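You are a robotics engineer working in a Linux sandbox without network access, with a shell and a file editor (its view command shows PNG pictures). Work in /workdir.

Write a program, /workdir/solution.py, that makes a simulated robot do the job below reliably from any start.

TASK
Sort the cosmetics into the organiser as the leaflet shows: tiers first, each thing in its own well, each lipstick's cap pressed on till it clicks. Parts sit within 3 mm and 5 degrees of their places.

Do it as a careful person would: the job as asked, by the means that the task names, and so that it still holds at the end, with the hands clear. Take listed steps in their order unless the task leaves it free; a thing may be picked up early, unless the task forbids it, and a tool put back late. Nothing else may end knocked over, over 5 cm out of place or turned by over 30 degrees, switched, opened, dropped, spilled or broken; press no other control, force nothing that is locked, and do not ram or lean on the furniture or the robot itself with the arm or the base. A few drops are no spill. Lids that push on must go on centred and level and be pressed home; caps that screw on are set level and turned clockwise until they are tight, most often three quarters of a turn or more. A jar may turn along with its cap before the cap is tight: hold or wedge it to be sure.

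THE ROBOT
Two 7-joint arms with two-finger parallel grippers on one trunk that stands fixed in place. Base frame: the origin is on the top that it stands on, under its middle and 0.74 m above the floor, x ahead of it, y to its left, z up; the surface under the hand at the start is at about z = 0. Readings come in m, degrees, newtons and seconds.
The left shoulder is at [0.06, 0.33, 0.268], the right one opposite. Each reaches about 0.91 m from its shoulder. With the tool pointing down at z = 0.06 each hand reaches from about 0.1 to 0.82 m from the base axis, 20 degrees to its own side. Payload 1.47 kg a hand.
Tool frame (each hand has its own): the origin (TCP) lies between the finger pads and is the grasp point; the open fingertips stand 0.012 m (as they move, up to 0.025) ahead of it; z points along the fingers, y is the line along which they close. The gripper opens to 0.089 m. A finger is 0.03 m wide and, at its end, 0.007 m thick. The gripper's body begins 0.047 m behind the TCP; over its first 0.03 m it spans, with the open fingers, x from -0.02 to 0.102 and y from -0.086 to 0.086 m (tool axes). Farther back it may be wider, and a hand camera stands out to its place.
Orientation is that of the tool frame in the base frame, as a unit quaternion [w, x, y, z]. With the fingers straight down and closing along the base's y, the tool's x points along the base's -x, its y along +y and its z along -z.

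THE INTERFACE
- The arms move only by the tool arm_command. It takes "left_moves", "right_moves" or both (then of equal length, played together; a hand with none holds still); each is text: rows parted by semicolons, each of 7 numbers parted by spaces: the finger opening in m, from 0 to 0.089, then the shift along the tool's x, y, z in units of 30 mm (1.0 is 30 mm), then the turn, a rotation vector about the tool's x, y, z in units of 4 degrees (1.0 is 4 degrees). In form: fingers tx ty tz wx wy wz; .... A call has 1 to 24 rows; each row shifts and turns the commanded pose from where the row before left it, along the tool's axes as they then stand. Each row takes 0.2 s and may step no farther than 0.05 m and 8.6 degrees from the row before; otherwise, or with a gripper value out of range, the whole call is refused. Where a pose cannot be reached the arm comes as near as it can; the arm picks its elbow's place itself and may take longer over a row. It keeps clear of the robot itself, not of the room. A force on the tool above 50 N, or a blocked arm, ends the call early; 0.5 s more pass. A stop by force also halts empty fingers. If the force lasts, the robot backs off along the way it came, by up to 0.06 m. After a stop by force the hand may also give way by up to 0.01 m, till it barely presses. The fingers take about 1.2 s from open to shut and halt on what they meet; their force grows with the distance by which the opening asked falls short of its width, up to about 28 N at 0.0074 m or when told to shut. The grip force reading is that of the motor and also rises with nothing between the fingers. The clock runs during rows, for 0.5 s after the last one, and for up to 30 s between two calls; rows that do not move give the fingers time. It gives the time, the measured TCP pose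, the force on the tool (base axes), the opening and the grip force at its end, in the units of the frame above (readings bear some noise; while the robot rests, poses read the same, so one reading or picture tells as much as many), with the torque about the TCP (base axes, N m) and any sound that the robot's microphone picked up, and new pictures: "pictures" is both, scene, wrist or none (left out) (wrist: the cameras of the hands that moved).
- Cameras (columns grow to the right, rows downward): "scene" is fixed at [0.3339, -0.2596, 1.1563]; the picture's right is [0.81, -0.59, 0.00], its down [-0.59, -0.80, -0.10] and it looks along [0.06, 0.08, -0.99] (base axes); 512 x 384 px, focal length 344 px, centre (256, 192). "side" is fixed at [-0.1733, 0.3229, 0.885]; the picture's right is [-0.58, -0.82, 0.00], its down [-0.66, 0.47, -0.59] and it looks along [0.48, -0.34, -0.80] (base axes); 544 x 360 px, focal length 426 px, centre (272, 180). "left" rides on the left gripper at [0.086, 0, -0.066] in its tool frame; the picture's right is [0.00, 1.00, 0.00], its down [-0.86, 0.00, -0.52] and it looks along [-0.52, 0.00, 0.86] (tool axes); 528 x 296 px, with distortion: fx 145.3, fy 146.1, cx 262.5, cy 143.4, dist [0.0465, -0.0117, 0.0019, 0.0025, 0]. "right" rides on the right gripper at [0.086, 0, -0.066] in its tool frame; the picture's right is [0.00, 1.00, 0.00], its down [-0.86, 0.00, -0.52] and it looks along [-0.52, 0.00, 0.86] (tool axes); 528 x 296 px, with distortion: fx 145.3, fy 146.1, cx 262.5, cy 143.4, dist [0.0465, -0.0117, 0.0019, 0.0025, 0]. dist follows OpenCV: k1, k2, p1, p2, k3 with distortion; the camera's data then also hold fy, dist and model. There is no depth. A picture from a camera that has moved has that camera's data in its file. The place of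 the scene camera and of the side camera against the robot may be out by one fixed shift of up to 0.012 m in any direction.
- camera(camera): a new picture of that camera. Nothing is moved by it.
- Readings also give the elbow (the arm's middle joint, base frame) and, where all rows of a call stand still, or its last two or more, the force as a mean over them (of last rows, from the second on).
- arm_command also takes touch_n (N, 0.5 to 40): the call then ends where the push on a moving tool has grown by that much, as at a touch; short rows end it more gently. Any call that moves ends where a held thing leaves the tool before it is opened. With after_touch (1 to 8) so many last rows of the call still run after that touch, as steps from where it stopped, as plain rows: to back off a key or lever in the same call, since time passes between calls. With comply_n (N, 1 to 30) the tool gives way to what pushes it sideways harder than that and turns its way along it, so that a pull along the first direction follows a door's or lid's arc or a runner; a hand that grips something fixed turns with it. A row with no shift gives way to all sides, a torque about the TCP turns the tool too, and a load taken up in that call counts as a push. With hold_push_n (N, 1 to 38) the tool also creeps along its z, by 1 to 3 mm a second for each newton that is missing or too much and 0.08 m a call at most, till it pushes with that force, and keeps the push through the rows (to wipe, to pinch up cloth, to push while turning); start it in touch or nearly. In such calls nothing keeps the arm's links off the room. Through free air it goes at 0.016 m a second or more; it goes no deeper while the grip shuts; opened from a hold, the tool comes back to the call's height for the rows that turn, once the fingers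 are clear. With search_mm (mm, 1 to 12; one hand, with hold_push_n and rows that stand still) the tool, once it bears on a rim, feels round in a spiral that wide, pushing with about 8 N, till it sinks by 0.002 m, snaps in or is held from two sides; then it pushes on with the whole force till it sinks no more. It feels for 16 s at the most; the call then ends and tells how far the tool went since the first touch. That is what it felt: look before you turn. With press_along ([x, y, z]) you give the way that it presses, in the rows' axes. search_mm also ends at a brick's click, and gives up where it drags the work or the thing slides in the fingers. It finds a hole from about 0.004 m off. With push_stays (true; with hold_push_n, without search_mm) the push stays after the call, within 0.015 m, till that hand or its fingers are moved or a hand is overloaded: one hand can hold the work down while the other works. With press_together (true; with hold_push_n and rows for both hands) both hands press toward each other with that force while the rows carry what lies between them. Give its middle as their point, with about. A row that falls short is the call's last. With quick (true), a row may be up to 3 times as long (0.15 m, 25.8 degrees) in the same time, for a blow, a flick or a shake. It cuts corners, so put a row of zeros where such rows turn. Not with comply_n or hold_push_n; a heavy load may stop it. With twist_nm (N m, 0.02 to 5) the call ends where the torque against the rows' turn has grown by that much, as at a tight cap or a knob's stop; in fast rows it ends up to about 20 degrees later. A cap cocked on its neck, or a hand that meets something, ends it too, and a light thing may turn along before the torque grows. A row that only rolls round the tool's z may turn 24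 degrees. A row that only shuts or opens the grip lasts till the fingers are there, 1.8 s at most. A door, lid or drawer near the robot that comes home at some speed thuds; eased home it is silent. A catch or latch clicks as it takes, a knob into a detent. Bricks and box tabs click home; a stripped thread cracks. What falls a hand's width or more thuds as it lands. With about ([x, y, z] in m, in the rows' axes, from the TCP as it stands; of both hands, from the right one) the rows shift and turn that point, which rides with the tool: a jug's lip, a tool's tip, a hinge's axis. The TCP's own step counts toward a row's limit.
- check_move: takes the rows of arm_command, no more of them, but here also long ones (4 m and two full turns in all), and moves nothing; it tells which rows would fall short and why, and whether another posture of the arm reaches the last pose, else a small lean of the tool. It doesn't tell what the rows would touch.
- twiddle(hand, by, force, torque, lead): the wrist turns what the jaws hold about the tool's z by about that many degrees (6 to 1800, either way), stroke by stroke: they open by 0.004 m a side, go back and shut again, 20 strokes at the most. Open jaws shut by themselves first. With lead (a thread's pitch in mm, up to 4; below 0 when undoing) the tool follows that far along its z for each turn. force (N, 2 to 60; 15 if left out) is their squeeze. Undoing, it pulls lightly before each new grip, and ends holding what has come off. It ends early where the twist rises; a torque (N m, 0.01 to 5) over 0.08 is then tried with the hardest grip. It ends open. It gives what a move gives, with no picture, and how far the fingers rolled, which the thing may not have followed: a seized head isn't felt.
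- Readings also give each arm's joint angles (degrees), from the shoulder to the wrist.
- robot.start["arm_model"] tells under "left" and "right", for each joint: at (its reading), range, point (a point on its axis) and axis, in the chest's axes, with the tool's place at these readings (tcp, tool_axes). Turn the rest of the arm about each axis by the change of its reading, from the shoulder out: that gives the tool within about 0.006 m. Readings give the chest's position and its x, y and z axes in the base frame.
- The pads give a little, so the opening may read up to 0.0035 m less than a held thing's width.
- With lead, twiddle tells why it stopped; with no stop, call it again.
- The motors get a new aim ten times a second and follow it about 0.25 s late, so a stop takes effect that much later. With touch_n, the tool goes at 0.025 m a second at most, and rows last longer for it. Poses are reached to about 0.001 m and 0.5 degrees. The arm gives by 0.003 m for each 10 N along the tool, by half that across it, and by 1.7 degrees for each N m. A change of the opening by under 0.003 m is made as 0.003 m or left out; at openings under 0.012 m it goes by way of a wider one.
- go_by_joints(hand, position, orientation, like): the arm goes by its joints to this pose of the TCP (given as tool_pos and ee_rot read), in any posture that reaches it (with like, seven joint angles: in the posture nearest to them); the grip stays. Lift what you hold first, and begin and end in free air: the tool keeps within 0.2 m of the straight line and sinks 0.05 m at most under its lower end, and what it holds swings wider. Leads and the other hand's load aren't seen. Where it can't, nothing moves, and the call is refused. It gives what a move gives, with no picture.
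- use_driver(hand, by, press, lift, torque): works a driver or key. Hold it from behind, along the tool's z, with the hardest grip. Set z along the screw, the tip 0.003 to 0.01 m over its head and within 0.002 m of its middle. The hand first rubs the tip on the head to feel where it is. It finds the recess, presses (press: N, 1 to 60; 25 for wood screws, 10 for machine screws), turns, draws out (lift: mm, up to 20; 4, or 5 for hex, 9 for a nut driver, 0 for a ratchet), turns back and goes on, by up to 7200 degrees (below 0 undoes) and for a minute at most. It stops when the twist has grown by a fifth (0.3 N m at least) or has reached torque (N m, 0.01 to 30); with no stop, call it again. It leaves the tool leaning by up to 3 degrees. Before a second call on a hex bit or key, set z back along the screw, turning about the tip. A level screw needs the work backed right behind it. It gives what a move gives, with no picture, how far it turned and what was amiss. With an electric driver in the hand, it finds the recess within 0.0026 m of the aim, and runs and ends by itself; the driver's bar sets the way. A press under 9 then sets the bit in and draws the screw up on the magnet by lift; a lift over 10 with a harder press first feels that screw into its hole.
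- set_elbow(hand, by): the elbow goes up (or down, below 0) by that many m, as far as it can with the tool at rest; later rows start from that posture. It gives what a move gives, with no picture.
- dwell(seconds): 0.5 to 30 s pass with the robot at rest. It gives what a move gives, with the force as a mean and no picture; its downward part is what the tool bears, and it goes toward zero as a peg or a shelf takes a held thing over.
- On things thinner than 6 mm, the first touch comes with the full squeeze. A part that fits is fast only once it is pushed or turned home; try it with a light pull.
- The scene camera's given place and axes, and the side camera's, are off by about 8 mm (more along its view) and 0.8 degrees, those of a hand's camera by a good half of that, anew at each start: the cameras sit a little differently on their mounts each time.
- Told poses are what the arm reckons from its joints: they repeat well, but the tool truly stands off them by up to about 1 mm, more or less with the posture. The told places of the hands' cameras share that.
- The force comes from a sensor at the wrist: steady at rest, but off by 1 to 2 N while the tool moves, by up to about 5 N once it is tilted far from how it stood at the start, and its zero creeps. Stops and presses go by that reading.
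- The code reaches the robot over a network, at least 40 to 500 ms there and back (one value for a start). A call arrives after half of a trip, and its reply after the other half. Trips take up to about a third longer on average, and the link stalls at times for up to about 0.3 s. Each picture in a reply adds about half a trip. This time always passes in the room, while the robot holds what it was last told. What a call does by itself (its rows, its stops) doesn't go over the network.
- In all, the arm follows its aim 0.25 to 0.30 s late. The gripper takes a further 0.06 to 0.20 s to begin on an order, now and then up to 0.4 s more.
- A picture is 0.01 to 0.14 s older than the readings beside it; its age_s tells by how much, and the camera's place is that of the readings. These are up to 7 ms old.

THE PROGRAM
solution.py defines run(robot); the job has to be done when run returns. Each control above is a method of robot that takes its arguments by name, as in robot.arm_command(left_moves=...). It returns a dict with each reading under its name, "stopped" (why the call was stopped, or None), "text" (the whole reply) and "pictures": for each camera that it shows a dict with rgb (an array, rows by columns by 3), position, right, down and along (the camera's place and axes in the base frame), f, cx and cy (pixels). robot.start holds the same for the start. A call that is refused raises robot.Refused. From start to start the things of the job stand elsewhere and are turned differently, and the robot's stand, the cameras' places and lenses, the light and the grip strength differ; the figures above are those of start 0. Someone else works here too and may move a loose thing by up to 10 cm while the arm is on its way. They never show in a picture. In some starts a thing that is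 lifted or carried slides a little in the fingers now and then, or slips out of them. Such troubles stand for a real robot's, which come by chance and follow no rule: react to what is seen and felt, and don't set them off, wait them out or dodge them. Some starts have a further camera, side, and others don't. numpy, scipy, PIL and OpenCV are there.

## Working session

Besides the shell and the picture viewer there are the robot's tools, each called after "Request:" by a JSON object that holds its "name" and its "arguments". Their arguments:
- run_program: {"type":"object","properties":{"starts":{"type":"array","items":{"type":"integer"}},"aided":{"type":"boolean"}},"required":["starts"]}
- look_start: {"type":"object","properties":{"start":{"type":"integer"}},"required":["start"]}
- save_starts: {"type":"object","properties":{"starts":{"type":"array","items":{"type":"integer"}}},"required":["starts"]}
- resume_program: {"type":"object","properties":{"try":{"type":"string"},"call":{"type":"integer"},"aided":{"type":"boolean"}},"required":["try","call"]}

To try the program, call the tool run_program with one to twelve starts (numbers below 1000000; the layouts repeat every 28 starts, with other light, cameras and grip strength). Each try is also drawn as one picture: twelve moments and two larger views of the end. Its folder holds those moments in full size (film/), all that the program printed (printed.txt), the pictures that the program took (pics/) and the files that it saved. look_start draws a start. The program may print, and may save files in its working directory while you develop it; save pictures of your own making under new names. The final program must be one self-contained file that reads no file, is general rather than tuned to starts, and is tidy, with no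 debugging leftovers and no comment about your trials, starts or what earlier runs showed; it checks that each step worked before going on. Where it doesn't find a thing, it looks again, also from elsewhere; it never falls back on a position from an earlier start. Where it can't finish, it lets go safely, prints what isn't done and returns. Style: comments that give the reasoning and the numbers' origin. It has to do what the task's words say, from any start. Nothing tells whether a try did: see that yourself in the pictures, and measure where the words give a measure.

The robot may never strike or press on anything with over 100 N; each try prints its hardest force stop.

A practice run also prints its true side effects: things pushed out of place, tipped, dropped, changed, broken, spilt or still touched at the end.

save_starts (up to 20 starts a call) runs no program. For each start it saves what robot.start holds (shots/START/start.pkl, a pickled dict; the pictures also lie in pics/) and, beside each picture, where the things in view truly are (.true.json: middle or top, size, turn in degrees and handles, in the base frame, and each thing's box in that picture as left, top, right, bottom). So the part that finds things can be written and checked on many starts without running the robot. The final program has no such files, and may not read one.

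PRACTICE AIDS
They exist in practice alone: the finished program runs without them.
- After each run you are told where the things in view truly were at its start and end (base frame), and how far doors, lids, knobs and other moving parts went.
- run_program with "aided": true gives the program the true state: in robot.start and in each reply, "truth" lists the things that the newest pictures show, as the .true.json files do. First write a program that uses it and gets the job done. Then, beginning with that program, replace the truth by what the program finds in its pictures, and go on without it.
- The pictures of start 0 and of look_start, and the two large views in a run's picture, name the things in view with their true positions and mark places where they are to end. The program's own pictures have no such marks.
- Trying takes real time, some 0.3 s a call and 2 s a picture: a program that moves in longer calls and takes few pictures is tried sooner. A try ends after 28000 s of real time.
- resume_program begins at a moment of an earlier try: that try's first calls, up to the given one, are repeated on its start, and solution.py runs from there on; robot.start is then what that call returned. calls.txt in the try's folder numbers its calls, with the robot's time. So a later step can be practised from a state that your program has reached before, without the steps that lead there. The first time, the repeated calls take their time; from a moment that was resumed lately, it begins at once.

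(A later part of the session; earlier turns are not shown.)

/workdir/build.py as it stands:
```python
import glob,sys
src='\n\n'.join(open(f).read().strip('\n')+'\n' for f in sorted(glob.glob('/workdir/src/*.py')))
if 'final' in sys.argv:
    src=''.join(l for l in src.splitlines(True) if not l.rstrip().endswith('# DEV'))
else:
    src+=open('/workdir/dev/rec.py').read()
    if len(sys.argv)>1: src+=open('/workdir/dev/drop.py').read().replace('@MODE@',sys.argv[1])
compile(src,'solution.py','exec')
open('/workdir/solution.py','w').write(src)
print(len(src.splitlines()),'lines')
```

```bash
cd /workdir; cat src/f_plan.py; cat src/b4_hand.py
```

```text
# ---------------------------------------------------------------------------------------------
# Choosing how to hold a thing
# ---------------------------------------------------------------------------------------------

PAD_LENGTH, PAD_HALF_WIDTH = 36.0, 15.5
LEAST_PLAY, MOST_PLAY = 2.5, 6.0     # between an open finger and the thing
LEAN = 35.0      # a lying thing is taken 55 off the upright, and stood up at 35 the other way


class Hold:
    """A way to hold a body, given by the pose of the fingertips in the body's frame."""

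    def __init__(self, body, tips, cost=0.0):
        points = transform(inverse(tips), body.shape.skin)
        points = abs(points[points[:, 2] < 2])
        on_pads = (points[:, 0] < PAD_HALF_WIDTH) & (points[:, 2] < PAD_LENGTH)
        self.width = 2 * np.max(points[on_pads, 1], initial=0)
        self.span = 2 * np.max(points[:, 1], initial=0)      # what the open fingers have to pass
        self.tool, self.cost = tips @ shift(z=-fingertip(self.width)), cost


def upright_holds(body, leans=(0, -18, 18)):
    """From above. A lean gets the wrist away from the shoulder, or the hand from a tall thing."""
    shape, frame = body.shape, np.eye(4)
    if not shape.round:         # a tier is taken by its top 11, which stands over its neighbour's
        places = [((x, 0, shape.height - 11), abs(x) / 15) for x in (0, -30, 30, -60, 60)]
    elif body.pose[2, 2] < 0:
        places, frame = [((0, 0, shape.height - 20), 0)], upside_down(shape)
    else:
        heights = TIP_HEIGHTS.get(body.name) or TIP_HEIGHTS[body.name.split()[-1]]
        places = [((0, 0, z), 1.5 * rank) for rank, z in enumerate(heights)]
    yaws = range(0, 360, 180 if spins(body, np.eye(4)) else 15)
    return [Hold(body, frame @ shift(z=PAD_HALF_WIDTH * np.sin(np.radians(abs(lean))))
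                 @ tool_pose(place, yaw, lean), cost + abs(lean) / 6)
            for lean in leans for place, cost in places for yaw in yaws]


def unrolled(pose):
    """The turn about a lying body's own axis that points its x down."""
    return turn(z=heading(-pose[2, :2]))


def across_holds(body):
    """Across a lying body, or else by its ends; the tips stay 3 over the floor if it lies level."""
    height, holds = body.shape.height, []
    level = lying(body.shape) @ unrolled(lying(body.shape)) @ inverse(unrolled(body.pose))
    places = [(height / 2, 0), (height / 2, 90) if height < 60 else (height / 4, 0)]
    for (z, yaw), back, lean in itertools.product(places, (0, 180), (0, -25, 25, -45)):
        x, y, z = transform(level, np.array([0, 0, z]))
        slant = np.sin(np.radians(lean))
        tips = tool_pose((x, y, 0), yaw + back, lean) @ shift(x=-10 * slant)
        tips[2, 3] = max(z - 12, 3) + PAD_HALF_WIDTH * abs(slant)
        holds.append(Hold(body, inverse(level) @ tips, yaw / 45 + abs(x) / 12 + abs(lean) / 8))
    return holds


def rolling_holds(body):
    """By the uppermost 11 of a tier on its side or its top, and by how much it is rolled."""
    roll = 90 * round(np.degrees(np.arctan2(*body.pose[2, 1:3])) / 90)
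    tall = 2 * body.shape.half[1] if roll % 180 else body.shape.height
    middle = shift(z=body.shape.height / 2) @ turn(x=-roll)
    return [Hold(body, middle @ tool_pose((x, 0, tall / 2 - 11), yaw), abs(x) / 15)
            for x in (0, -30, 30, -60, 60) for yaw in (0, 180)], roll


def leaning_hold(body, frame):
    """Slanting, from the end that the frame's z points to; its x is down when the body lies.

    The tips' lower corners stay 3 over the floor both when it lies and when it stands.
    """
    rise = 15.5 - (lying(body.shape) @ shift(z=19))[2, 3]
    return Hold(body, frame @ tool_pose((-max(rise, 0), 0, 19), 0, LEAN))


def backed_off(tool):
    """Fingers that are tipped sideways come and go along their length, or they would hook."""
    return tool @ shift(z=-25 * (abs(tool[2, 1]) > 0.1))


def hand_balls(opening):
    return np.r_[finger_balls(opening), HOUSING]


def loaded_balls(body, grip, width):
    hull = transform(grip, body.shape.hull)
    return np.r_[hand_balls(width), np.c_[hull, np.zeros(len(hull))]]


class Planner:
    """Weighs tool poses by the room round the hand and by how well the arm reaches them."""

    def __init__(self, scene, arms):
        self.scene, self.arms = scene, arms
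        self.working = arms[0]       # the other arm waits out of the way
        self.tried = []              # arms and tool poses that have come to nothing

    def room(self, poses, balls, ignored):
        """The least distance from the balls, at any of the poses, to anything on the table."""
        points = transform_all(np.array(poses), balls[:, :3]).reshape(-1, 3)
        radii, least = np.tile(balls[:, 3], len(poses)), 99.0
        for body in self.scene.known():
            if body not in ignored:
                away = np.linalg.norm(points - body.centre(), axis=1)
                near = away < body.shape.reach + radii + 20
                least = np.min(body.distance(points[near]) - radii[near], initial=least)
        return least

    def wall_room(self, poses, balls):
        """The same for the wall, and for the table's sides, which are out of sight beyond 930."""
        x, y, _ = transform_all(np.array(poses), balls[:, :3]).transpose(2, 0, 1)
        return (np.minimum(self.scene.wall - 10 - x, 930 - abs(y)) - balls[:, 3]).min()

    def free_room(self, poses, balls, held=None):
        """The least of all. Tall things of unknown shape are taken to be as high as the leaflet."""
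        points = transform_all(np.array(poses), balls[:, :3]).reshape(-1, 3)
        tall = np.maximum(on_map(self.scene.tall_room, points), points[:, 2] - 270)
        return min(self.room(poses, balls, (held,)), self.wall_room(poses, balls),
                   (tall - np.tile(balls[:, 3], len(poses))).min())

    def failures(self, arm, tool):
        return sum(other is arm and np.less(gap(pose, tool), (8, 20)).all()
                   for other, pose in self.tried)

    def raised(self, pose, balls, held=None):
        """The pose over this one at which the balls pass over all that stands on the table."""
        tops = [body.top() for body in self.scene.parts
                if body.pose is not None and body is not held]
        # The tallest thing, 116 high, may stand anywhere if someone has moved it.
        lowest = (transform(pose, balls[:, :3])[:, 2] - balls[:, 3]).min()
        return shift(z=max(max(tops + [116]) + 18 - lowest, 0)) @ pose

    def route(self, arm, goal, balls):
        """The poses of a way high over the table to over the goal: a plain arc if that has room,
        else one that is drawn in or out or goes higher."""
        ends = [self.raised(pose, balls, arm.held) for pose in (arm.pose(), goal)]
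        enough = min(self.free_room(ends, balls, arm.held), 12) - 2
        best, most = None, -np.inf
        detours = itertools.product(range(0, 200, 40), (0, 70, -70, 140, -140, 220))
        for extra, pull in sorted(detours, key=lambda detour: np.abs(detour).sum()):
            start, end = (shift(z=extra) @ pose for pose in ends)
            joints = arm.posture(end)
            if joints is not None:
                path = [start] + arm.arc(start, end, joints, pull)
                room = self.free_room(path, balls, arm.held)
                if room > most and (not pull or arm.posture(path[len(path) // 2]) is not None):
                    best, most = path, room
                    chosen = extra, pull  # DEV
            if most > enough:
                break
        if (most < min(enough, 0) - 20       # by so much the robot's own shapes are too large
                or self.wall_room(best, balls) < min(self.wall_room(ends, balls), 0) - 10):
            raise Trouble("the %s arm has no way there" % arm.side)
        note('travel', arm.side, best[-1][:3, 3], tool_yaw(best[-1]), 'room', most, chosen)  # DEV
        return best

    def finger_room(self, tool, body, hold, under):
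        """The room for the hand, opened as little as will do, on its way down to this pose."""
        opening = hold.span + 2 * LEAST_PLAY
        balls = hand_balls(opening)
        balls[:-len(HOUSING), 2] += 0.5 * (fingertip(hold.width) - fingertip(opening))
        # The tips work 2 or 3 over the floor on purpose, so what is under them isn't counted.
        return self.room([shift(z=z) @ tool for z in (4, 25, 50, 80, 120)], balls, (body, under))

    def opening(self, tool, body, hold, under=None):
        """Shares the room evenly between the inside and the outside of the fingers."""
        play = (self.finger_room(tool, body, hold, under) + LEAST_PLAY) / 2
        return hold.span + 2 * np.clip(play, LEAST_PLAY, MOST_PLAY)

    def stance(self, arm, tool, body, hold, under=None):
        """The cost of working on the body at this tool pose, coming down from above."""
        loaded = loaded_balls(body, inverse(hold.tool), hold.width)
        housing, radii = transform(tool, HOUSING[:, :3]), HOUSING[:, 3]
        if (np.linalg.norm(tool[:2, 3] - arm.shoulder[:2]) > 860
                or self.wall_room([tool], loaded) < 0 or hold.span + 2 * LEAST_PLAY > WIDEST
                or (housing[:, 2] - radii).min() < 8):
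            return np.inf
        room, closed = self.finger_room(tool, body, hold, under), finger_balls(hold.width)
        # Nothing else, such as a tray's rim, may come between the fingers as they close.
        if (room < 1.2 or self.room([shift(z=1.5) @ tool], closed, (body, under)) < -1.2
                or (transform(tool, closed[:, :3])[:, 2] - closed[:, 3]).min() < 0):
            return np.inf
        low = arm.posture(tool)
        high = None if low is None else arm.posture(self.raised(tool, loaded, body))
        if high is None:
            return np.inf
        foot = (tool @ inverse(hold.tool))[:3, 3] + [0, 0, 20]
        sight = np.linspace(foot, transform(tool, CAMERA[:3, 3]), 16)
        hidden = self.room([np.eye(4)], np.c_[sight, np.full(16, 6)], (body, under)) < 0
        spare = np.minimum(np.minimum(low, high) - arm.limits[:, 0],
                           arm.limits[:, 1] - np.maximum(low, high))
        stretch = np.maximum(0, [75, 35] - np.minimum(low, high)[[3, 5]]).sum()
        # The robot keeps an arm about 140 from the other one's shoulder.
        crowding = max(0, 230 - np.linalg.norm(
            (tool @ WRIST)[:2, 3] - arm.shoulder[:2] * [1, -1])) / 3
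        unknown = (on_map(self.scene.tall_room, housing) < radii).any()
        return (max(0, 10 - room) ** 2 / 8 + 1.5 * hidden + abs(low[[2, 4]]).sum() / 60
                + np.maximum(0, 25 - spare).sum() / 10 + (stretch + crowding) / 5
                + 6 * unknown + 3 * self.failures(arm, tool))

    def best_stance(self, pose, body, hold):
        return min(self.stance(arm, pose @ hold.tool, body, hold) for arm in self.arms)

    def choose(self, body, holds, goals, arms=None, under=None, in_hand=False):
        """The cheapest arm, hold and goal, and their cost. Goals come as (pose, cost)."""
        costs, best, least = {}, None, np.inf

        def stance(arm, pose, hold, under):
            key = arm, round(hold.span), (np.round(pose @ hold.tool, 1) + 0.0).tobytes()
            if key not in costs:
                costs[key] = self.stance(arm, pose @ hold.tool, body, hold, under)
            return costs[key]

        goals = sorted(goals, key=lambda goal: goal[1])
        for hold, arm in itertools.product(holds, arms or self.arms):
            cost = hold.cost + (arm is not self.working)
            if cost < least and not in_hand:
                cost += stance(arm, body.pose, hold, None)
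            for goal, extra in goals:
                if cost + extra >= least:
                    break
                total = cost + extra + stance(arm, goal, hold, under)
                if total < least:
                    best, least = (arm, hold, goal), total
        return best, least

    def homeward(self, body):
        """Into its place, with the label to the front if the fingers have room for that."""
        turns = [0] if not body.shape.round else range(0, 360, 180 if body.shape.crimp else 15)
        goals = [(body.home() @ turn(z=yaw), 4.0 * (yaw > 0 and body not in self.scene.caps))
                 for yaw in turns]
        return self.choose(body, upright_holds(body), goals, under=body.holder)

    def spots(self, body, count):
        """For each arm, the best free spots with their cost: roomy, handy and near the base."""
        spots, room = self.scene.free_spots(body)
        chosen = []
        for arm in self.arms:
            reach = np.linalg.norm(spots[:, :2] - arm.shoulder[:2], axis=1)
            costs = (np.maximum(0, 110 - room) / 10 + np.maximum(0, abs(reach - 450) - 150) / 20
                     + np.linalg.norm(spots - self.scene.base.centre(), axis=1) / 150)
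            for _ in range(count):
                if costs.min(initial=np.inf) < np.inf:
                    chosen.append((spots[costs.argmin()], costs.min()))
                    costs[np.linalg.norm(spots - chosen[-1][0], axis=1) < 100] = np.inf
        return chosen

    def resting_poses(self, body, rest, count=4, step=30):
        """Poses on the free spots at which the body itself has room, with their cost."""
        skin = np.c_[body.shape.hull, np.zeros(len(body.shape.hull))]
        goals = [(shift(*spot) @ turn(z=yaw) @ rest, cost) for spot, cost in self.spots(body, count)
                 for yaw in range(0, 360, step)]
        return [goal for goal in goals if self.room([goal[0]], skin, (body,)) > 20
                and nearest(transform(goal[0], body.shape.hull), self.scene.clutter).min() > 20]

    def relay(self, body):
        """To a spot from where it can be taken home, by the other arm or with another hold."""
        place, goals = body.pose, []
        # A round thing's turn doesn't alter the way home, so that is reckoned once a spot.
        step, yaws = (360, range(0, 360, 30)) if body.shape.round else (45, [0])
        for body.pose, cost in self.resting_poses(body, np.eye(4), 3, step):
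            cost += self.homeward(body)[1]
            goals += [(body.pose @ turn(z=yaw), cost) for yaw in yaws]
        body.pose = place
        return self.choose(body, upright_holds(body), goals)[0]

    def laying(self, body, holds, roll):
        """Lays the body where the leaning hand can get at its top; roll's x is to point down."""
        rest, hold = lying(body.shape), leaning_hold(body, roll)
        goals = [(goal, cost + self.best_stance(goal, body, hold))
                 for goal, cost in self.resting_poses(body, rest @ unrolled(rest) @ inverse(roll))]
        return self.choose(body, holds, goals)

    def righting(self, body):
        """The next move toward standing: upside down it is laid over, lying it is stood up. What
        sticks in a well, or leans where the fingers can't get low, is lifted out by its top."""
        shape, up = body.shape, body.pose[2, 2]
        if up < -0.9:
            rolls = [turn(z=yaw) for yaw in range(0, 360, 180 if shape.crimp else 30)]
            holds = [leaning_hold(body, roll @ upside_down(shape)) for roll in rolls]
            k = np.argmin([self.best_stance(body.pose, body, hold) for hold in holds])
            plan = self.laying(body, [holds[k]], rolls[k])[0]
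        else:
            roll = unrolled(body.pose)
            goals = self.resting_poses(body, np.eye(4))
            plan, cost = self.choose(body, [leaning_hold(body, roll)], goals)
            if cost > 12:
                plan = self.laying(body, across_holds(body), roll)[0] or plan
        if plan is None and abs(up) > 0.3:
            goals = self.resting_poses(body, (standing if up > 0 else upside_down)(shape), 2, 60)
            plan = self.choose(body, upright_holds(body, (0, -20, 20, -45, 45)), goals)[0]
        return plan

    def rolling(self, body):
        """A tier is tipped over its lower edge, 12 past its balance, and then comes down on the
        next face by itself."""
        holds, roll = rolling_holds(body)
        wide, tall = np.ptp(transform(turn(x=roll), body.shape.hull), axis=0)[1:]
        tipped = np.degrees(np.arctan2(wide, tall)) + 12
        rest = grounded(body.shape, turn(x=roll - np.sign(roll) * tipped))
        hand = hand_balls(wide + 2 * MOST_PLAY)
        lowest = (transform(rest @ holds[0].tool, hand[:, :3])[:, 2] - hand[:, 3]).min()
        goals = self.resting_poses(body, shift(z=max(10 - lowest, 0)) @ rest)
        return self.choose(body, holds, goals)[0]

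    def drawing(self, body):
        """Where a finger has no room beside a fallen thing, the shut fingertips draw it clear by
        its top. Gives the arm, the tool's pose on it, the tool's stroke and the thing's own.

        A round thing rolls under the tips, half as far as they go, and must stay under them.
        """
        shape = body.shape
        if shape.round and abs(body.pose[2, 2]) > 0.3:
            return None
        holds = across_holds(body) if shape.round else rolling_holds(body)[0]

        def best_room(pose):
            rooms = (self.finger_room(pose @ hold.tool, body, hold, None) for hold in holds)
            return min(max(rooms), MOST_PLAY)

        skin = transform(body.pose, shape.skin)
        spot = transform(body.pose, np.array([0, 0, shape.height * (0.35 if shape.round else 0.5)]))
        spot[2] = skin[np.linalg.norm((skin - spot)[:, :2], axis=1) < 16, 2].max()
        flanks = np.c_[skin, 0 * skin[:, 0]][skin[:, 2] > skin[:, 2].min() + 5]
        along = heading(body.pose[:3, 2 if shape.round else 0])
        best, most = None, best_room(body.pose) + 3
        for bearing, far in itertools.product((along + 90, along - 90), (7, 13, 19)):
            way = turn(z=bearing)[:3, 0]
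            stroke = shift(*way * far * (1 + shape.round))
            gain = best_room(shift(*way * far) @ body.pose)
            if gain > most and self.room([shift(*way * 4), stroke], flanks, (body,)) > 1:
                for arm, yaw in itertools.product(self.arms, (bearing, bearing + 180)):
                    tips = tool_pose(spot + way * (13 - far) * shape.round, yaw)
                    over = shift(z=body.top() + 3 - spot[2]) @ tips
                    empty = Hold(body, inverse(body.pose) @ over)
                    tools = [move @ tips @ shift(z=-fingertip(0)) for move in (np.eye(4), stroke)]
                    if (gain > most and self.room(tools, hand_balls(0), (body,)) > 1
                            and all(self.stance(arm, tool, body, empty) < 30 for tool in tools)):
                        best, most = (arm, tools[0], stroke, shift(*way * far)), gain
        return best

    def camera_bearing(self):
        return heading(self.working.pose()[:3, 0])

    def vantage(self, point, bearing, slope, distances, target=None):
        """An arm and a tool pose whose camera looks down on the point from this bearing."""
        arms, balls = sorted(self.arms, key=lambda arm: arm is not self.working), hand_balls(WIDEST)
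        for distance, arm, swing, aside in itertools.product(
                distances, arms, (0, 20, -20), (0, 60, -60)):
            eye = point + distance * (turn(z=bearing + swing) @ turn(y=-slope))[:3, 0]
            tool = tool_pose(eye, bearing + swing + aside + 180) @ shift(*-CAMERA[:3, 3])
            sight = np.c_[np.linspace(point, eye, 24)[2:], np.full(22, 4)]
            if (self.free_room([shift(z=z) @ tool for z in (0, 40, 80)], balls) > 8
                    and not self.failures(arm, tool)
                    and (target is None or self.room([np.eye(4)], sight, (target,)) > 0)
                    and arm.posture(tool) is not None
                    and arm.posture(self.raised(tool, balls)) is not None):
                return arm, tool
        return None
# ---------------------------------------------------------------------------------------------
# The hand, as balls (x, y, z, radius) in the tool frame
# ---------------------------------------------------------------------------------------------

WIDEST = 89.0
CAMERA = make_pose((86.45, 0, -66)) @ turn(y=-31.14) @ turn(z=90)


def fingertip(opening):
    """How far the tips stand ahead of the TCP: each finger swings on links 55 long."""
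    return np.sqrt(55 ** 2 - (min(opening, WIDEST) / 2 - 9) ** 2) - 29.9


def balls(start, end, radius, half_width):
    """A slab of balls between two (y, z) points, and its mirror image."""
    count = int(np.linalg.norm(np.subtract(end, start)) / (1.3 * radius)) + 2
    across = np.linspace(radius - half_width, half_width - radius,
                         int(1.4 * half_width / radius) + 1)
    return [(x, side * y, z, radius) for y, z in np.linspace(start, end, count)
            for x in across for side in (-1, 1)]


def finger_balls(opening):
    y, z = opening / 2, fingertip(opening)
    pivot, root = np.array([35, -91]), np.array([y + 26, z - 61])
    out, ahead = unit(root - pivot)
    knee = pivot + 45 * np.array([out, ahead]) + 18 * np.array([ahead, -out])
    return np.array(balls((y + 3.5, z - 3.5), (y + 3.5, z - 38), 3.6, 15.5)      # the pad's plate
                    + balls((y + 5, z - 15), (y + 8, z - 35), 4, 15.5)           # its back
                    + balls((y + 9, z - 36), root, 8, 15)                        # the finger's root
                    + balls(root, knee, 8, 10) + balls(knee, pivot, 8, 10)       # outer link
                    + balls((y + 11, z - 46), (20, -76), 7, 19))                 # inner link


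HOUSING = np.array(balls((0, -67), (30, -67), 20, 20) + balls((0, -105), (15, -105), 38, 38)
                   + [(0, 0, z, 50) for z in (-150, -200, -250)]                 # the wrist
                   + [(-45, 0, z, 16) for z in (-100, -120)]                     # a boss behind
                   + [(90, 0, -73, 21)]                                          # the camera
                   + [(x, 0, 0.6 * x - 130, 9) for x in (44, 54, 64, 74)])       # its strut
```

```bash
cd /workdir; cat src/g_job.py
```

```text
# ---------------------------------------------------------------------------------------------
# The job
# ---------------------------------------------------------------------------------------------

MOST_STEPS, MOST_TROUBLES = 20, 5      # with any one body
MOST_ROUNDS = 3


class Job:

    def __init__(self, robot):
        self.arms = [Arm(robot, side) for side in ("right", "left")]
        self.scene = Scene([arm.shoulder for arm in self.arms])
        self.planner = Planner(self.scene, self.arms)
        self.ends_known = set()      # caps of which it is known which end is open
        self.sought = set()          # bodies that have been sought in vain

    # Getting about

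    def balls(self, arm):
        if arm.held:
            return loaded_balls(arm.held, arm.grip, arm.width())
        return hand_balls(arm.opening)

    def rise(self, arm):
        if not arm.held and gap(arm.pose(), backed_off(arm.pose()))[0] > 1:
            arm.move(backed_off(arm.pose()), FEEL)
        arm.move(self.planner.raised(arm.pose(), self.balls(arm), arm.held), EASY)

    def travel(self, arm, goal):
        """Up and across to where the hand is high over the goal; the other arm makes way first."""
        planner, balls = self.planner, self.balls(arm)
        if arm is not planner.working:
            self.park(planner.working)
            planner.working = arm
        planner.tried += [(arm, goal)] * 3       # it stays listed if the arm doesn't get there
        start, *path = planner.route(arm, goal, balls)
        if gap(arm.pose(), start)[0] > 2:
            arm.move(start, EASY)
        arm.mend_posture(25)
        stopped = arm.swing(path)
        if np.greater(gap(arm.pose(), path[-1]), (10, 5)).any():
            note('SHORT', gap(arm.pose(), path[-1]), arm.joints(), stopped or '')  # DEV
            raise Trouble("the %s arm didn't get there: %s" % (arm.side, stopped))
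        if not arm.reaches(goal):
            arm.mend_posture(0)
            if not arm.reaches(goal):
                raise Trouble("the %s arm can't come down there" % arm.side)
        del planner.tried[-3:]
        above = planner.raised(goal, balls, arm.held)
        if gap(arm.pose(), above)[0] > 3:
            arm.move(above, EASY)

    def come_down(self, arm, tool):
        """From over the pose to it, gently. Tells whether the way was free."""
        arm.move(self.planner.raised(tool, self.balls(arm), arm.held), EASY)
        return not arm.feel(tool) or gap(arm.pose(), tool)[0] < 4.5

    def park(self, arm):
        """Out to the side, and with the elbow too away from the other arm's work."""
        self.travel(arm, tool_pose((200, 780 * arm.outward, 350), -100 * arm.outward))
        arm.change_posture(PARKED)

    # Looking

    def look_from(self, arm, tool):
        arm.fingers(WIDEST)
        self.travel(arm, tool)
        if gap(arm.pose(), tool)[0] > 5:
            arm.feel(tool)
        return arm.look()

    def tour(self, stops):
        """Pictures from these arms and tool poses, as far as they can be had."""
        views = []
        for stop in stops:
            try:
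                views.append(self.look_from(*stop))
            except Trouble as trouble:
                print("one view is left out:", trouble)
        return views

    def look_round(self, point, bearings):
        vantages = (self.planner.vantage(point, bearing, 58, (290, 350)) for bearing in bearings)
        return self.tour(filter(None, vantages))

    def sweep(self):
        """Pictures of the whole table, in two rows, and closer ones of its middle."""
        stops = []
        for arm in sorted(self.arms, key=lambda arm: arm is not self.planner.working):
            out = arm.outward
            ys = (450, 250, 50) if out > 0 else (-650, -450, -250, -50)
            places = ([(440, y, 230, -90 * out) for y in ys]
                      + [(260, y, 230, 90 * out) for y in ys[::-1]]
                      + [(300, 100 * out, 160, -120 * out), (330, 150 * out, 160, -30 * out),
                         (400, 120 * out, 160, 60 * out)])
            stops += [(arm, tool_pose(position, yaw)) for *position, yaw in places]
        return self.tour(stop for stop in stops if not self.planner.failures(*stop))

    def calibrate(self, views, bodies):
        for _ in range(2):
            self.scene.refine(views, bodies, calibrate=True)
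            for view in views:
                view.refresh()
        [note('mount', arm.side, (inverse(CAMERA) @ arm.mount)[:3, 3], rotation_vector(inverse(CAMERA) @ arm.mount)) for arm in self.arms]  # DEV

    def survey(self):
        """Calibrates both cameras and finds everything, the big things first."""
        scene = self.scene
        self.park(self.arms[0])
        self.planner.working = self.arms[1]
        views = self.sweep()
        for arm in self.arms:
            own = [view for view in views if view.arm is arm]
            arm.mount, arm.doubt = rough_mount(own), 3
            for view in own:
                view.refresh()
            arm.tint = white_balance(own)
            for view in own:
                view.refresh()
        scene.find_fixed(views)
        if scene.base.pose is None or scene.leaflet.pose is None:
            views += self.sweep()
            scene.find_fixed(views)
        if scene.base.pose is None:
            raise Trouble("the organiser's base isn't to be seen")
        self.calibrate(views, [scene.base] + scene.trays)
        in_trays = FINE_CELLS[scene.floor(FINE_CELLS, scene.trays) > 0]
        for least in (0.7, 0.6):
            for count, sure in ((4, 1.3), (10, 1.0), (10, 1.0)):
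                scene.share_out(scene.standing_tiers(views, COARSE_CELLS, count), sure)
            scene.find_round(views, scene.cosmetics, in_trays, least, standing)
            self.calibrate(views, [scene.base] + scene.trays + scene.parts)
        scene.note_clutter(views)
        scene.find_round(views, scene.caps, FINE_CELLS, 0.9, lying)
        scene.refine(views, scene.caps)
        scene.face_labels()
        scene.note_clutter(views)
        scene.first_views = views

    def take_stock(self, views, middle, radius):
        """Checks the loose things within a circle, and seeks there for those that are missing."""
        scene = self.scene
        if not views:
            return

        def near(points):
            return np.linalg.norm((points - middle)[..., :2], axis=-1) < radius

        for body in [scene.base] * (not scene.loaded(scene.base)) + scene.trays:
            if body.pose is not None and near(body.centre()) and not scene.recheck(views, body):
                place, body.pose = body.pose, None
                scene.find_fixed(views)
                note('FIXED MOVED', body.name, place[:3, 3], body.pose is not None and body.pose[:3, 3])  # DEV
                if body.pose is None:
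                    body.pose = place
        for body in scene.parts:
            if body.pose is not None and not body.done and near(body.centre()):
                if not scene.recheck(views, body):
                    self.forget(body)
        missing = [body for body in scene.parts if body.pose is None]
        for body in missing:
            if body.shape.round and body.holder.done or scene.loaded(body):
                pose = scene.judge(views, body, body.home(), 2)[1]
                note('at home?', body.name, scene.presence(views, body, pose), gap(pose, body.home())[0])  # DEV
                if scene.presence(views, body, pose) > 0.52 and gap(pose, body.home())[0] < 3:
                    body.pose, body.done = pose, True
        scene.find_moved_tiers(views, COARSE_CELLS[near(COARSE_CELLS)])
        scene.find_round(views, scene.cosmetics + scene.caps, FINE_CELLS[near(FINE_CELLS)], 0.85)
        found = [body for body in missing if body.pose is not None]
        if found:
            scene.refine(views, found)

    def search_round(self, point, radius):
        middle = point * [1, 1, 0]
        self.take_stock(self.look_round(middle, range(0, 360, 72)), middle, radius)

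    def search(self, body):
        """Looks from all sides at where the body was, then at the whole table, and last closely
        at the places that looked most like it or that have changed since the first pictures."""
        if body in self.sought:
            return
        place, body.last_place, body.hunches, visited = body.last_place, None, [], []
        if place is not None:
            self.search_round(place, 180)
        if body.pose is None:
            views = self.sweep()
            self.take_stock(views, np.zeros(3), np.inf)
            body.hunches += [(0.55, point) for point in self.scene.newly_covered(views, FINE_CELLS)]
        for _, point in best_first(body.hunches):
            if body.pose is None and len(visited) < 8 and all(
                    np.linalg.norm(point - other) > 80 for other in visited):
                note('HUNCH', body.name, _, point)  # DEV
                visited.append(point)
                self.search_round(point, 100 + body.shape.half[0])
        if body.pose is None:
            print("the %s isn't to be seen" % body.name)
            self.sought.add(body)

    def confirm(self, view, body, span, held=None):
        """Corrects the pose of a body at rest from a new picture, if that shows enough of it.

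        What the hand holds is fitted along with it, so that the camera's own error drops out.
        """
        scene = self.scene
        seen, freedoms = sightings([view], body, body.pose, scene.known()), {}
        before = body.pose  # DEV
        merit = stayed = there = 0  # DEV
        if seen and len(seen[0].points) >= (15 if body.shape.round else 70):
            stayed = likeness(seen, body.pose[None]).sum()
            merit, pose = scene.judge([view], body, body.pose, span)
            there = scene.presence([view], body, pose)  # DEV
            if not scene.stands([view], body, pose):
                note('confirm', body.name, stayed, merit, there)  # DEV
                raise Lost("the %s isn't where it was" % body.name, body)
            if body.doubt > 1.5 or merit > stayed + 0.3:
                body.pose, body.doubt = pose, 3.0
                seen = sightings([view], body, body.pose, scene.known())
            freedoms[body] = on_table(body, body.pose, body.doubt)
            body.doubt = min(body.doubt, 1.0)
        if held:
            slack = 0.4 if held.shape.round else 2.0       # a tier's weight works on the pads
            freedoms[held] = self.pads(view.arm), np.array([0.7, 0.1, slack, 0.1, slack, 0.1])
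            grip = view.arm.grip  # DEV
        seen = [sighting for free in freedoms
                for sighting in sightings([view], free, free.pose, scene.known())]
        if seen:
            adjust(seen, freedoms)
        if held:
            view.arm.grip = inverse(view.arm.pose()) @ held.pose
            note(' held', held.name, likeness([s for s in seen if s.body is held], held.pose[None]).sum(), (view.arm.grip - grip)[:3, 3], gap(grip, view.arm.grip)[1])  # DEV
        note('confirm', body.name, stayed, merit, there, (body.pose - before)[:2, 3], gap(before, body.pose)[1])  # DEV

    @staticmethod
    def pads(arm):
        return arm.pose() @ shift(z=fingertip(arm.width()) - 10)

    def check_neighbours(self, view, point, ignored):
        """Whatever has been moved near here may be in the hand's way now."""
        scene = self.scene
        for body in scene.parts:
            if (body.pose is not None and not body.done and body is not ignored
                    and np.linalg.norm((body.centre() - point)[:2]) < 130 + body.shape.half[0]):
                seen = sightings([view], body, body.pose, scene.known())
                if seen and seen[0].pixel_counts.sum() > 120:
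                    merit = scene.judge([view], body, body.pose, 3)[0]
                    note(' nb', body.name, merit, seen[0].pixel_counts.sum())  # DEV
                    if merit < 0.15:
                        raise Lost("the %s isn't where it was" % body.name, body)

    def find_mouth(self, body):
        """Looks low at both ends of a lying cap; the open one is mostly the darker."""
        shades = []
        for z, outward in ((0, -1), (body.shape.height, 1)):
            vantage = self.planner.vantage(transform(body.pose, np.array([0, 0, z])), heading(
                outward * body.pose[:3, 2]), 38, (150, 190, 240, 300), body)
            if vantage is None:
                shades.append(-0.9)      # halfway between an open and a closed end
                continue
            view = self.look_from(*vantage)
            self.confirm(view, body, 5)
            up = body.pose[2, :3]
            end = body.shape.ring(2.5, z, 12)[0] + 2.5 * up
            side = 10.5 * up + np.outer(np.linspace(8, 34, 12), [0, 0, 1])
            end, side = (view.light(transform(body.pose, points)) for points in (end, side))
            shades.append(end - side)
        note('MOUTH', body.name, *shades)  # DEV
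        if shades[0] > shades[1]:
            body.pose = body.pose @ upside_down(body.shape)

    def check_way_up(self, view, body):
        """Which end of a standing cap is up: its top is lit as the table is, its bore is not."""
        foot = shift(*body.centre()[:2], body.centre()[2] - body.shape.height / 2)
        top, table = (view.light(transform(foot, body.shape.ring(radius, z, 24)[0]))
                      for radius, z in ((3, body.shape.height), (34, 0)))
        paint, wood = (np.log(np.add(PAINTS[name][:3], BLACK_LEVEL)).mean()
                       for name in (body.shape.paints[-1], "wood"))
        note('WAY UP', body.name, top - table - paint + wood)  # DEV
        mouth_up = top - table < paint - wood - 0.6       # a bore has half the light, or less
        body.pose = foot @ upside_down(body.shape) if mouth_up else foot

    # Handling

    def pick(self, arm, body, hold):
        planned, planner = body.pose, self.planner
        planner.tried.append((arm, planned @ hold.tool))
        arm.fingers(planner.opening(planned @ hold.tool, body, hold))
        self.travel(arm, planned @ hold.tool)
        view = arm.look()
        self.confirm(view, body, 7)
        self.check_neighbours(view, body.centre(), body)
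        if np.linalg.norm(body.centre() - body.centre(planned)) > 5:
            raise Trouble("the %s has shifted" % body.name)
        if not self.come_down(arm, backed_off(body.pose @ hold.tool)):
            raise Lost("the hand met something over the %s" % body.name, body)
        self.confirm(arm.look(), body, 3)
        arm.align(body.pose @ hold.tool)
        opening = arm.opening
        arm.fingers(0)
        note('width', body.name, arm.width(), hold.width, opening)  # DEV
        if not -7 < arm.width() - hold.width < 2.5:
            arm.fingers(opening)
            raise Lost("the fingers didn't close on the %s" % body.name, body)
        # The pads have centred and squared it; what it is out by along them stays.
< truncated lines 305-316 >
...known())
        # Too little shows of a round thing between the fingers to tell a swing from a slide.
        slide, swing, margin = (4, 0, 0.2) if body.shape.round else (12, 12, 0.04)
        slid = settle(seen, body.pose, (pads, np.array([0, 0, slide, 0, swing, 0])))
        merits = likeness(seen, np.array([body.pose, slid])).sum(0)
        note('inhand', merits, *[np.r_[(d := inverse(pads) @ p @ inverse(before) @ pads)[:3, 3], rotation_vector(d)][[2, 4]] for p in (slid,)])  # DEV
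        if merits[1] > merits[0] + margin:
            body.pose = slid
            arm.grip = inverse(arm.pose()) @ body.pose

    def release(self, arm, hold, under=None):
        body, arm.held = arm.held, None
        arm.fingers(self.planner.opening(arm.pose(), body, hold, under))
        self.rise(arm)

    def set_down(self, arm, hold, goal):
        """Onto the table, by touch."""
        body = arm.held
        self.travel(arm, goal @ inverse(arm.grip))
        self.check_grip(arm, arm.look())
        tool = goal @ inverse(arm.grip)
        if not self.come_down(arm, shift(z=8) @ tool) and (body.pose - goal)[2, 3] > 15:
            self.scene.clutter = np.r_[self.scene.clutter, [goal[:3, 3]]]
            raise Trouble("something is in the way of the %s" % body.name)
        arm.feel(shift(z=-8) @ tool, CREEP)
        note('down', body.name, (body.pose - goal)[:3, 3])  # DEV
        body.pose, body.doubt = goal, 3.0
        self.release(arm, hold)

    def insert(self, arm, hold, goal):
        """Into its holder: lined up by sight just over the rim, then lowered by touch."""
        body, holder = arm.held, arm.held.holder
        seat = inverse(holder.pose) @ goal
        depth = holder.shape.height - seat[2, 3]
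        rim = SLEEVE_TOP - CAP_SEAT if body in self.scene.caps else depth

        def tool(height):
            return shift(z=height) @ holder.pose @ seat @ inverse(arm.grip)

        def left_to_go():
            foot = body.shape.ring(body.shape.rows[1, 0], 0, 12)[0]
            return transform(inverse(holder.pose @ seat) @ body.pose, foot)[:, 2].max()

        def look(span):
            view = arm.look()
            self.check_grip(arm, view)
            self.confirm(view, holder, span, body)

        def stuck():
            """Whether it is short of its seat, and hasn't just slid down in the fingers."""
            if left_to_go() > depth / 3 and not body.shape.round:
                look(2)
            return left_to_go() > depth / 3

        self.planner.tried.append((arm, tool(0)))
        self.travel(arm, tool(0))
        look(4)
        if not self.come_down(arm, tool(depth + 8)):
            look(2)
            if left_to_go() > depth + 16:
                raise Trouble("something is in the way of the %s" % body.name)
            arm.lift(8)
        for _ in range(3):
            look(2)
            arm.align(tool(depth + 4))
            arm.feel(tool(-5), CREEP)
            note('insert', body.name, (body.pose - holder.pose @ seat)[:3, 3], left_to_go())  # DEV
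            if stuck():                       # it may only have grazed the rim
                arm.push_down(8, 8)
                note('PUSH', (body.pose - holder.pose @ seat)[:3, 3], left_to_go())  # DEV
                if left_to_go() > rim - 4:
                    arm.push_down(6, 8, search_mm=5)
                elif stuck():
                    arm.push_down(20, 8)
                note('SEARCH', (body.pose - holder.pose @ seat)[:3, 3], left_to_go(), str(arm.reply['stopped'])[30:60])  # DEV
            # What is 6 deep in a well finds the rest of the way by itself.
            if holder in self.scene.tiers and left_to_go() < depth - 6 or not stuck():
                body.pose, body.doubt = holder.pose @ seat, 0.7
                self.release(arm, hold, holder)
                self.planner.tried.pop()
                return
            # A tier that has dipped at one end has caught on the rim at the other. Its slot is
            # 1.6 longer than it is, so a step of half that toward the low end is safe.
            slope = (inverse(holder.pose @ seat) @ body.pose)[2, 0]
            if not body.shape.round and abs(slope) > 0.015:
                seat = seat @ shift(x=-0.8 * np.sign(slope))
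            arm.lift(depth + 12 - left_to_go())
        raise Trouble("the %s doesn't go into its place" % body.name)

    def press_home(self, body):
        """The shut fingertips press on the cap's top, harder each time, till it clicks."""
        top = body.shape.height
        holds = [Hold(body, tool_pose((0, 0, top), yaw, lean), abs(lean) / 3)
                 for lean in (0, -10, 10) for yaw in range(0, 360, 15)]
        plan = self.planner.choose(body, holds, [(body.pose, 0)], under=body.holder,
                                   in_hand=True)[0]
        if plan is None:
            raise Blocked("the fingers can't get at the %s" % body.name)
        arm, hold, _ = plan
        arm.fingers(30)
        self.travel(arm, body.pose @ hold.tool)
        self.confirm(arm.look(), body, 3)
        tool = body.pose @ hold.tool @ shift(z=fingertip(hold.width) - fingertip(0))
        arm.fingers(0)
        arm.clicks = 0
        self.come_down(arm, shift(z=10) @ tool)
        arm.feel(shift(z=-4) @ tool, CREEP)
        for force in (14, 22, 30, 37):
            if not arm.clicks:
                arm.push_down(6, force)
                note('press', force, (arm.pose() - tool)[:3, 3])  # DEV
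        self.rise(arm)
        body.clicked = arm.clicks > 0
        if not body.clicked:
            raise Trouble("the %s hasn't clicked" % body.name)

    def clear_hand(self):
        """After any trouble: the hand comes up, and what it holds goes back, or to a free spot."""
        arm = self.planner.working
        self.rise(arm)
        if arm.held:
            body = arm.held
            hold = Hold(body, inverse(arm.grip) @ shift(z=fingertip(arm.width())))
            rest = grounded(body.shape, arm.taken_from)
            goals = [(arm.taken_from, 0)] + self.planner.resting_poses(body, rest)
            plan = self.planner.choose(body, [hold], goals, [arm], in_hand=True)[0]
            if plan:
                self.set_down(arm, hold, plan[2])
            else:
                arm.feel(shift(z=-200) @ arm.pose())
                self.release(arm, hold)
                raise Lost("the %s was put down where it was" % body.name, body)

    def draw_clear(self, body):
        plan = self.planner.drawing(body)
        if plan is None:
            raise Blocked("the fingers can't get at the %s" % body.name)
        arm, tool, stroke, move = plan
        note('PLAN draw', body.name, arm.side, tool[:3, 3], stroke[:3, 3])  # DEV
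        grip = inverse(body.pose) @ tool
        arm.fingers(30)
        self.travel(arm, tool)
        self.confirm(arm.look(), body, 7)
        arm.fingers(0)
        if not self.come_down(arm, shift(z=8) @ body.pose @ grip):
            raise Lost("the hand met something over the %s" % body.name, body)
        if arm.feel(shift(z=-8) @ body.pose @ grip, CREEP):
            note('touch', (arm.pose() - body.pose @ grip)[:3, 3])  # DEV
            arm.move(stroke @ arm.pose(), CREEP, hold_push_n=7)
        self.rise(arm)
        arm.fingers(WIDEST)
        body.pose, body.doubt = move @ body.pose, 4.0
        self.confirm(arm.look(), body, np.linalg.norm(move[:3, 3]) + 2)

    def shift_over(self, body, plan):
        if plan is None:
            self.draw_clear(body)
            return
        arm, hold, goal = plan
        note('PLAN over', body.name, arm.side, goal[:3, 3], goal[2, 2])  # DEV
        self.pick(arm, body, hold)
        topples = not body.shape.round and not body.upright()
        self.set_down(arm, hold, goal)
        if topples:
            self.forget(body)
        elif body in self.scene.caps and body.upright():
            self.look_at_top(body)
        else:
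            self.confirm(arm.look(), body, 5)

    def look_at_top(self, body):
        bearing = self.planner.camera_bearing()
        vantage = self.planner.vantage(body.centre(), bearing, 66, (220, 280), body)
        if vantage is None:
            raise Trouble("the top of the %s can't be seen" % body.name)
        view = self.look_from(*vantage)
        ways = [body.pose, body.pose @ upside_down(body.shape)]
        body.pose = best_first(self.scene.judge([view], body, pose, 5) for pose in ways)[0][1]
        self.confirm(view, body, 2)
        self.check_way_up(view, body)
        self.ends_known.add(body)

    def put_home(self, body):
        plan = self.planner.homeward(body)[0]
        if plan is None:        # no one arm and hold suit both places, so it goes by way of a third
            self.shift_over(body, self.planner.relay(body))
            return
        arm, hold, goal = plan
        note('PLAN home', body.name, arm.side, hold.tool[:3, 3], hold.tool[2, 2], tool_yaw(inverse(body.home()) @ goal @ hold.tool), heading((inverse(body.home()) @ goal)[:3, 0]))  # DEV
        self.pick(arm, body, hold)
        arm.clicks = 0
        self.insert(arm, hold, goal)
        body.clicked = arm.clicks > 0          # an easy cap may click as it is put on
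        view = arm.look()
        if body not in self.scene.caps:        # a cap hides its lipstick
            self.confirm(view, body.holder, 2)
        self.confirm(view, body, 6)
        note('HOME', body.name, (body.pose - body.home())[:3, 3])  # DEV
        if np.linalg.norm((body.pose - body.home())[:3, 3]) > 3:
            raise Lost("the %s doesn't sit in its place" % body.name, body)
        body.done = True

    def next_step(self, body):
        if body.done:
            self.press_home(body)
        elif body in self.scene.caps and body not in self.ends_known:
            if abs(body.pose[2, 2]) > 0.9:
                self.look_at_top(body)
            else:
                self.find_mouth(body)
                self.ends_known.add(body)
        elif body.upright():
            self.put_home(body)
        else:
            plan = self.planner.righting if body.shape.round else self.planner.rolling
            self.shift_over(body, plan(body))

    def ready(self, body):
        return body.upright() and (body.done or body in self.ends_known)

    def finished(self, body):
        return body.done and (body.clicked or body not in self.scene.caps)

    def work_on(self, body, enough):
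        """Takes one step after another with the body, whichever its state calls for."""
        troubles = 0
        for number in range(MOST_STEPS):
            try:
                self.clear_hand()
                if number == 0 and body.pose is None:
                    self.search(body)
                self.seek_lost()
                placeless = enough == self.finished and not (
                    body.holder is self.scene.base or body.holder.done)
                if body.pose is None or placeless or enough(body) or troubles > MOST_TROUBLES:
                    return
                self.next_step(body)
            except (Trouble, ValueError) as trouble:      # the latter: a fit had nothing to go on
                print(trouble)
                note('TROUBLE', trouble)  # DEV
                if not isinstance(trouble, Trouble): import traceback; print(traceback.format_exc())  # DEV
                troubles += 1
                if isinstance(trouble, Blocked):
                    return
                if isinstance(trouble, Lost):
                    self.forget(trouble.body)

    def forget(self, body):
        """The base keeps its pose till it is found anew, since all goals hang on it."""
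        body.last_place, body.moved = body.centre(), True
        if body is not self.scene.base:
            body.pose, body.done = None, False
        self.ends_known.discard(body)

    def seek_lost(self):
        for body in [self.scene.base] + self.scene.parts:
            if body.last_place is not None and (body.pose is None or body is self.scene.base):
                self.search(body)

    def work_through(self, bodies, enough):
        """What hasn't worked gets a second turn before the next stage begins."""
        for body in 2 * bodies:
            if body.pose is None or not enough(body):
                self.work_on(body, enough)

    def review(self):
        """A last look at the whole organiser: all that was put in must still be there.

        An empty well rates up to 0.42 as its thing, a full one mostly over 0.6. What is doubtful
        is sought anew, which begins with a look at its place from all sides.
        """
        scene = self.scene
        views = self.look_round(scene.base.centre(), (120, 180, 240))
        hidden = [cap.holder for cap in scene.caps if cap.done]
        gone = [body for body in scene.parts if body.done and views and body not in hidden
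                and scene.presence(views, body, scene.judge(views, body, body.pose, 2)[1]) < 0.48]
        note('REVIEW', len(views), [scene.presence(views, body, scene.judge(views, body, body.pose, 2)[1]) for body in scene.parts if body.done])  # DEV
        for body in gone:
            self.forget(body)
        self.seek_lost()

    def undone(self):
        return [body for body in self.scene.parts if not self.finished(body)]

    def sort(self):
        """A round that leaves something undone is followed by another, if it has made headway."""
        scene = self.scene
        self.survey()
        rows = [[body for body in scene.cosmetics if body.holder is holder]
                for holder in reversed(scene.tiers)]
        for _ in range(MOST_ROUNDS):
            undone, self.sought = self.undone(), set()
            self.work_through(scene.tiers, self.finished)
            # The caps lie behind the organiser, where its tall back row would be in the way.
            self.work_through(scene.caps, self.ready)
            for row in rows:
                self.work_through(row, self.finished)
            # With the trays empty, what was hidden or hemmed in among the others is laid bare.
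            self.sought = set()
            self.work_through(scene.cosmetics, self.finished)
            self.work_through(scene.caps, self.finished)
            self.review()
            if self.undone() in ([], undone):
                break

    def finish(self):
        """Puts down whatever is still held, and takes the hand out of the way."""
        for _ in range(3):
            try:
                self.clear_hand()
                self.park(self.planner.working)
                return
            except (Trouble, ValueError) as trouble:
                print(trouble)


def run(robot):
    job = Job(robot)
    try:
        job.sort()
    except (Trouble, ValueError) as trouble:
        print(trouble)
        if not isinstance(trouble, Trouble): import traceback; print(traceback.format_exc())  # DEV
    job.finish()
    undone = [body.name for body in job.undone()]
    print("not done: " + ", ".join(undone) if undone else "all is in its place")
```

```bash
cd /workdir; python3 build.py; cd dev; cat p5.py | head -60; OMP_NUM_THREADS=1 V=1 timeout 500 python3 p5.py 026_start55 2>&1 | cut -c1-170 | tail -60
```

```text
2534 lines
# offline planning of the whole job with routes
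from p3 import *
def put(arm,P):
    q=arm.posture(P);x,y,z,w=S.Rotation.from_matrix(P[:3,:3]).as_quat()
    arm.reply=dict(arm.reply,**{arm.side+'_tool_pos':P[:3,3]/1000,arm.side+'_ee_rot':[w,x,y,z],arm.side+'_joint angles':q if q is not None else arm.joints()})
for run in sys.argv[1:]:
    job,sc,pl=setup(run);out=[];t=time.time();N=[];S.note=lambda *a:N.append(a)
    park=lambda a:S.tool_pose((200,780*a.outward,350),-100*a.outward)
    for a in job.arms: put(a,park(a))
    def go(arm,goal,balls,tag):
        if arm is not pl.working: go(pl.working,park(pl.working),S.hand_balls(50),'park');pl.working=arm
        try:
            path=pl.route(arm,goal,balls);n=N[-1]
            G=np.array([S.gap(a,b) for a,b in zip(path,path[1:])]).max(0)
            bad=sum(arm.posture(p) is None for p in path[::3])
            if n[5]<8 or bad or G[0]>35 or G[1]>8: out.append('<%s room%.0f %s bad%d %s>'%(tag,n[5],n[6],bad,G.round()))
            C.append(n[6])
            if n[5]<0 and os.environ.get('V'):
                R=[(round(pl.room([p],balls,(arm.held,))),round(pl.wall_room([p],balls)),round(pl.free_room([p],balls,arm.held))) for p in path];k=np.argmin([r[2] for r in R])
                print([r[2] for r in R],path[0][:3,3].round(),path[0][:3,2].round(2),tag,arm.side,k,len(R),R[k],path[k][:3,3].round(),S.tool_yaw(path[k]),[b.name for b in sc.known() if b is not arm.held and (b.distance(S.transform(path[k],balls[:,:3]))-balls[:,3]).min()<0])
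            if bad and os.environ.get('V'):
                for p in path[::3]:
                    q=arm.posture(p);print(tag,arm.side,p[:3,3].round(),round(S.tool_yaw(p)),round(np.degrees(np.arccos(-p[2,2].clip(-1,1)))),q if q is None else q.round())

        except S.Trouble as e: out.append('<%s NOWAY>'%tag)
        put(arm,goal)
    def do(b,plan):
        arm,hold,goal=plan
        go(arm,b.pose@hold.tool,S.hand_balls(hold.span+10),b.name[:4]+'1');arm.held=b
        go(arm,goal@hold.tool,S.loaded_balls(b,S.inverse(hold.tool),hold.width),b.name[:4]+'2');arm.held=None;b.pose=goal
    C=[]
    def home(b):
        for k in range(3):
            plan,c=pl.homeward(b);tag=''
            if plan is None: plan,c=pl.relay(b),0;tag='R'
            if plan is None: out.append(b.name[:4]+':NONE');b.pose=b.home();b.done=True;return
            do(b,plan)
            if tag or c>10: out.append('%s:%s%s%.0f'%(b.name[:4],tag,plan[0].side[0],c)+(str(b.pose[:2,3].round()) if tag else ''))
            if not tag: b.done=True;return
    for b in sc.tiers: home(b)
    for b in sc.caps:
        for k in range(3):
            if b.upright(): break
            plan,c=pl.righting(b),0
            if plan is None: out.append('up:NONE');b.pose=S.shift(400,-500+60*k);break
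            do(b,plan)
            if c>12 or k>1: out.append('up%d:%s%.0f'%(k,plan[0].side[0],c))
    for b in (sc.cosmetics+sc.caps)*(not os.environ.get('V')): home(b)
    import collections
    print(run[9:],'t%.0f'%(time.time()-t),' '.join(out),dict(collections.Counter(C)),flush=True)
[86, 81, 84, 90, 98, 99, 75, 71, 71, 71, 71, 72, 80, 86, 96, 91, 64, 38, 15, -6, -15, -20, -18, -12, 2, 20, 24, 17] [ 397. -370.  162.] [-0.5   0.29 -0.82] purp1 right 21
[20, 24, 5, -12, -19, -19, -12, 0, 12, 39, 65, 89, 84, 77, 70, 64, 56, 55, 55, 56, 99, 99, 99, 99, 99, 99, 99, 99, 99, 99, 99] [ 127. -201.  164.] [ 0.76 -0.31 -0.57] pur
55 t12 <red 1 room0 (0, 0) bad0 [22.  7.]> <red 2 room0 (0, 70) bad0 [30.  7.]> <purp1 room-20 (0, 70) bad0 [30.  7.]> <purp2 room-19 (0, 70) bad0 [30.  7.]> {(0, 0): 10,
```

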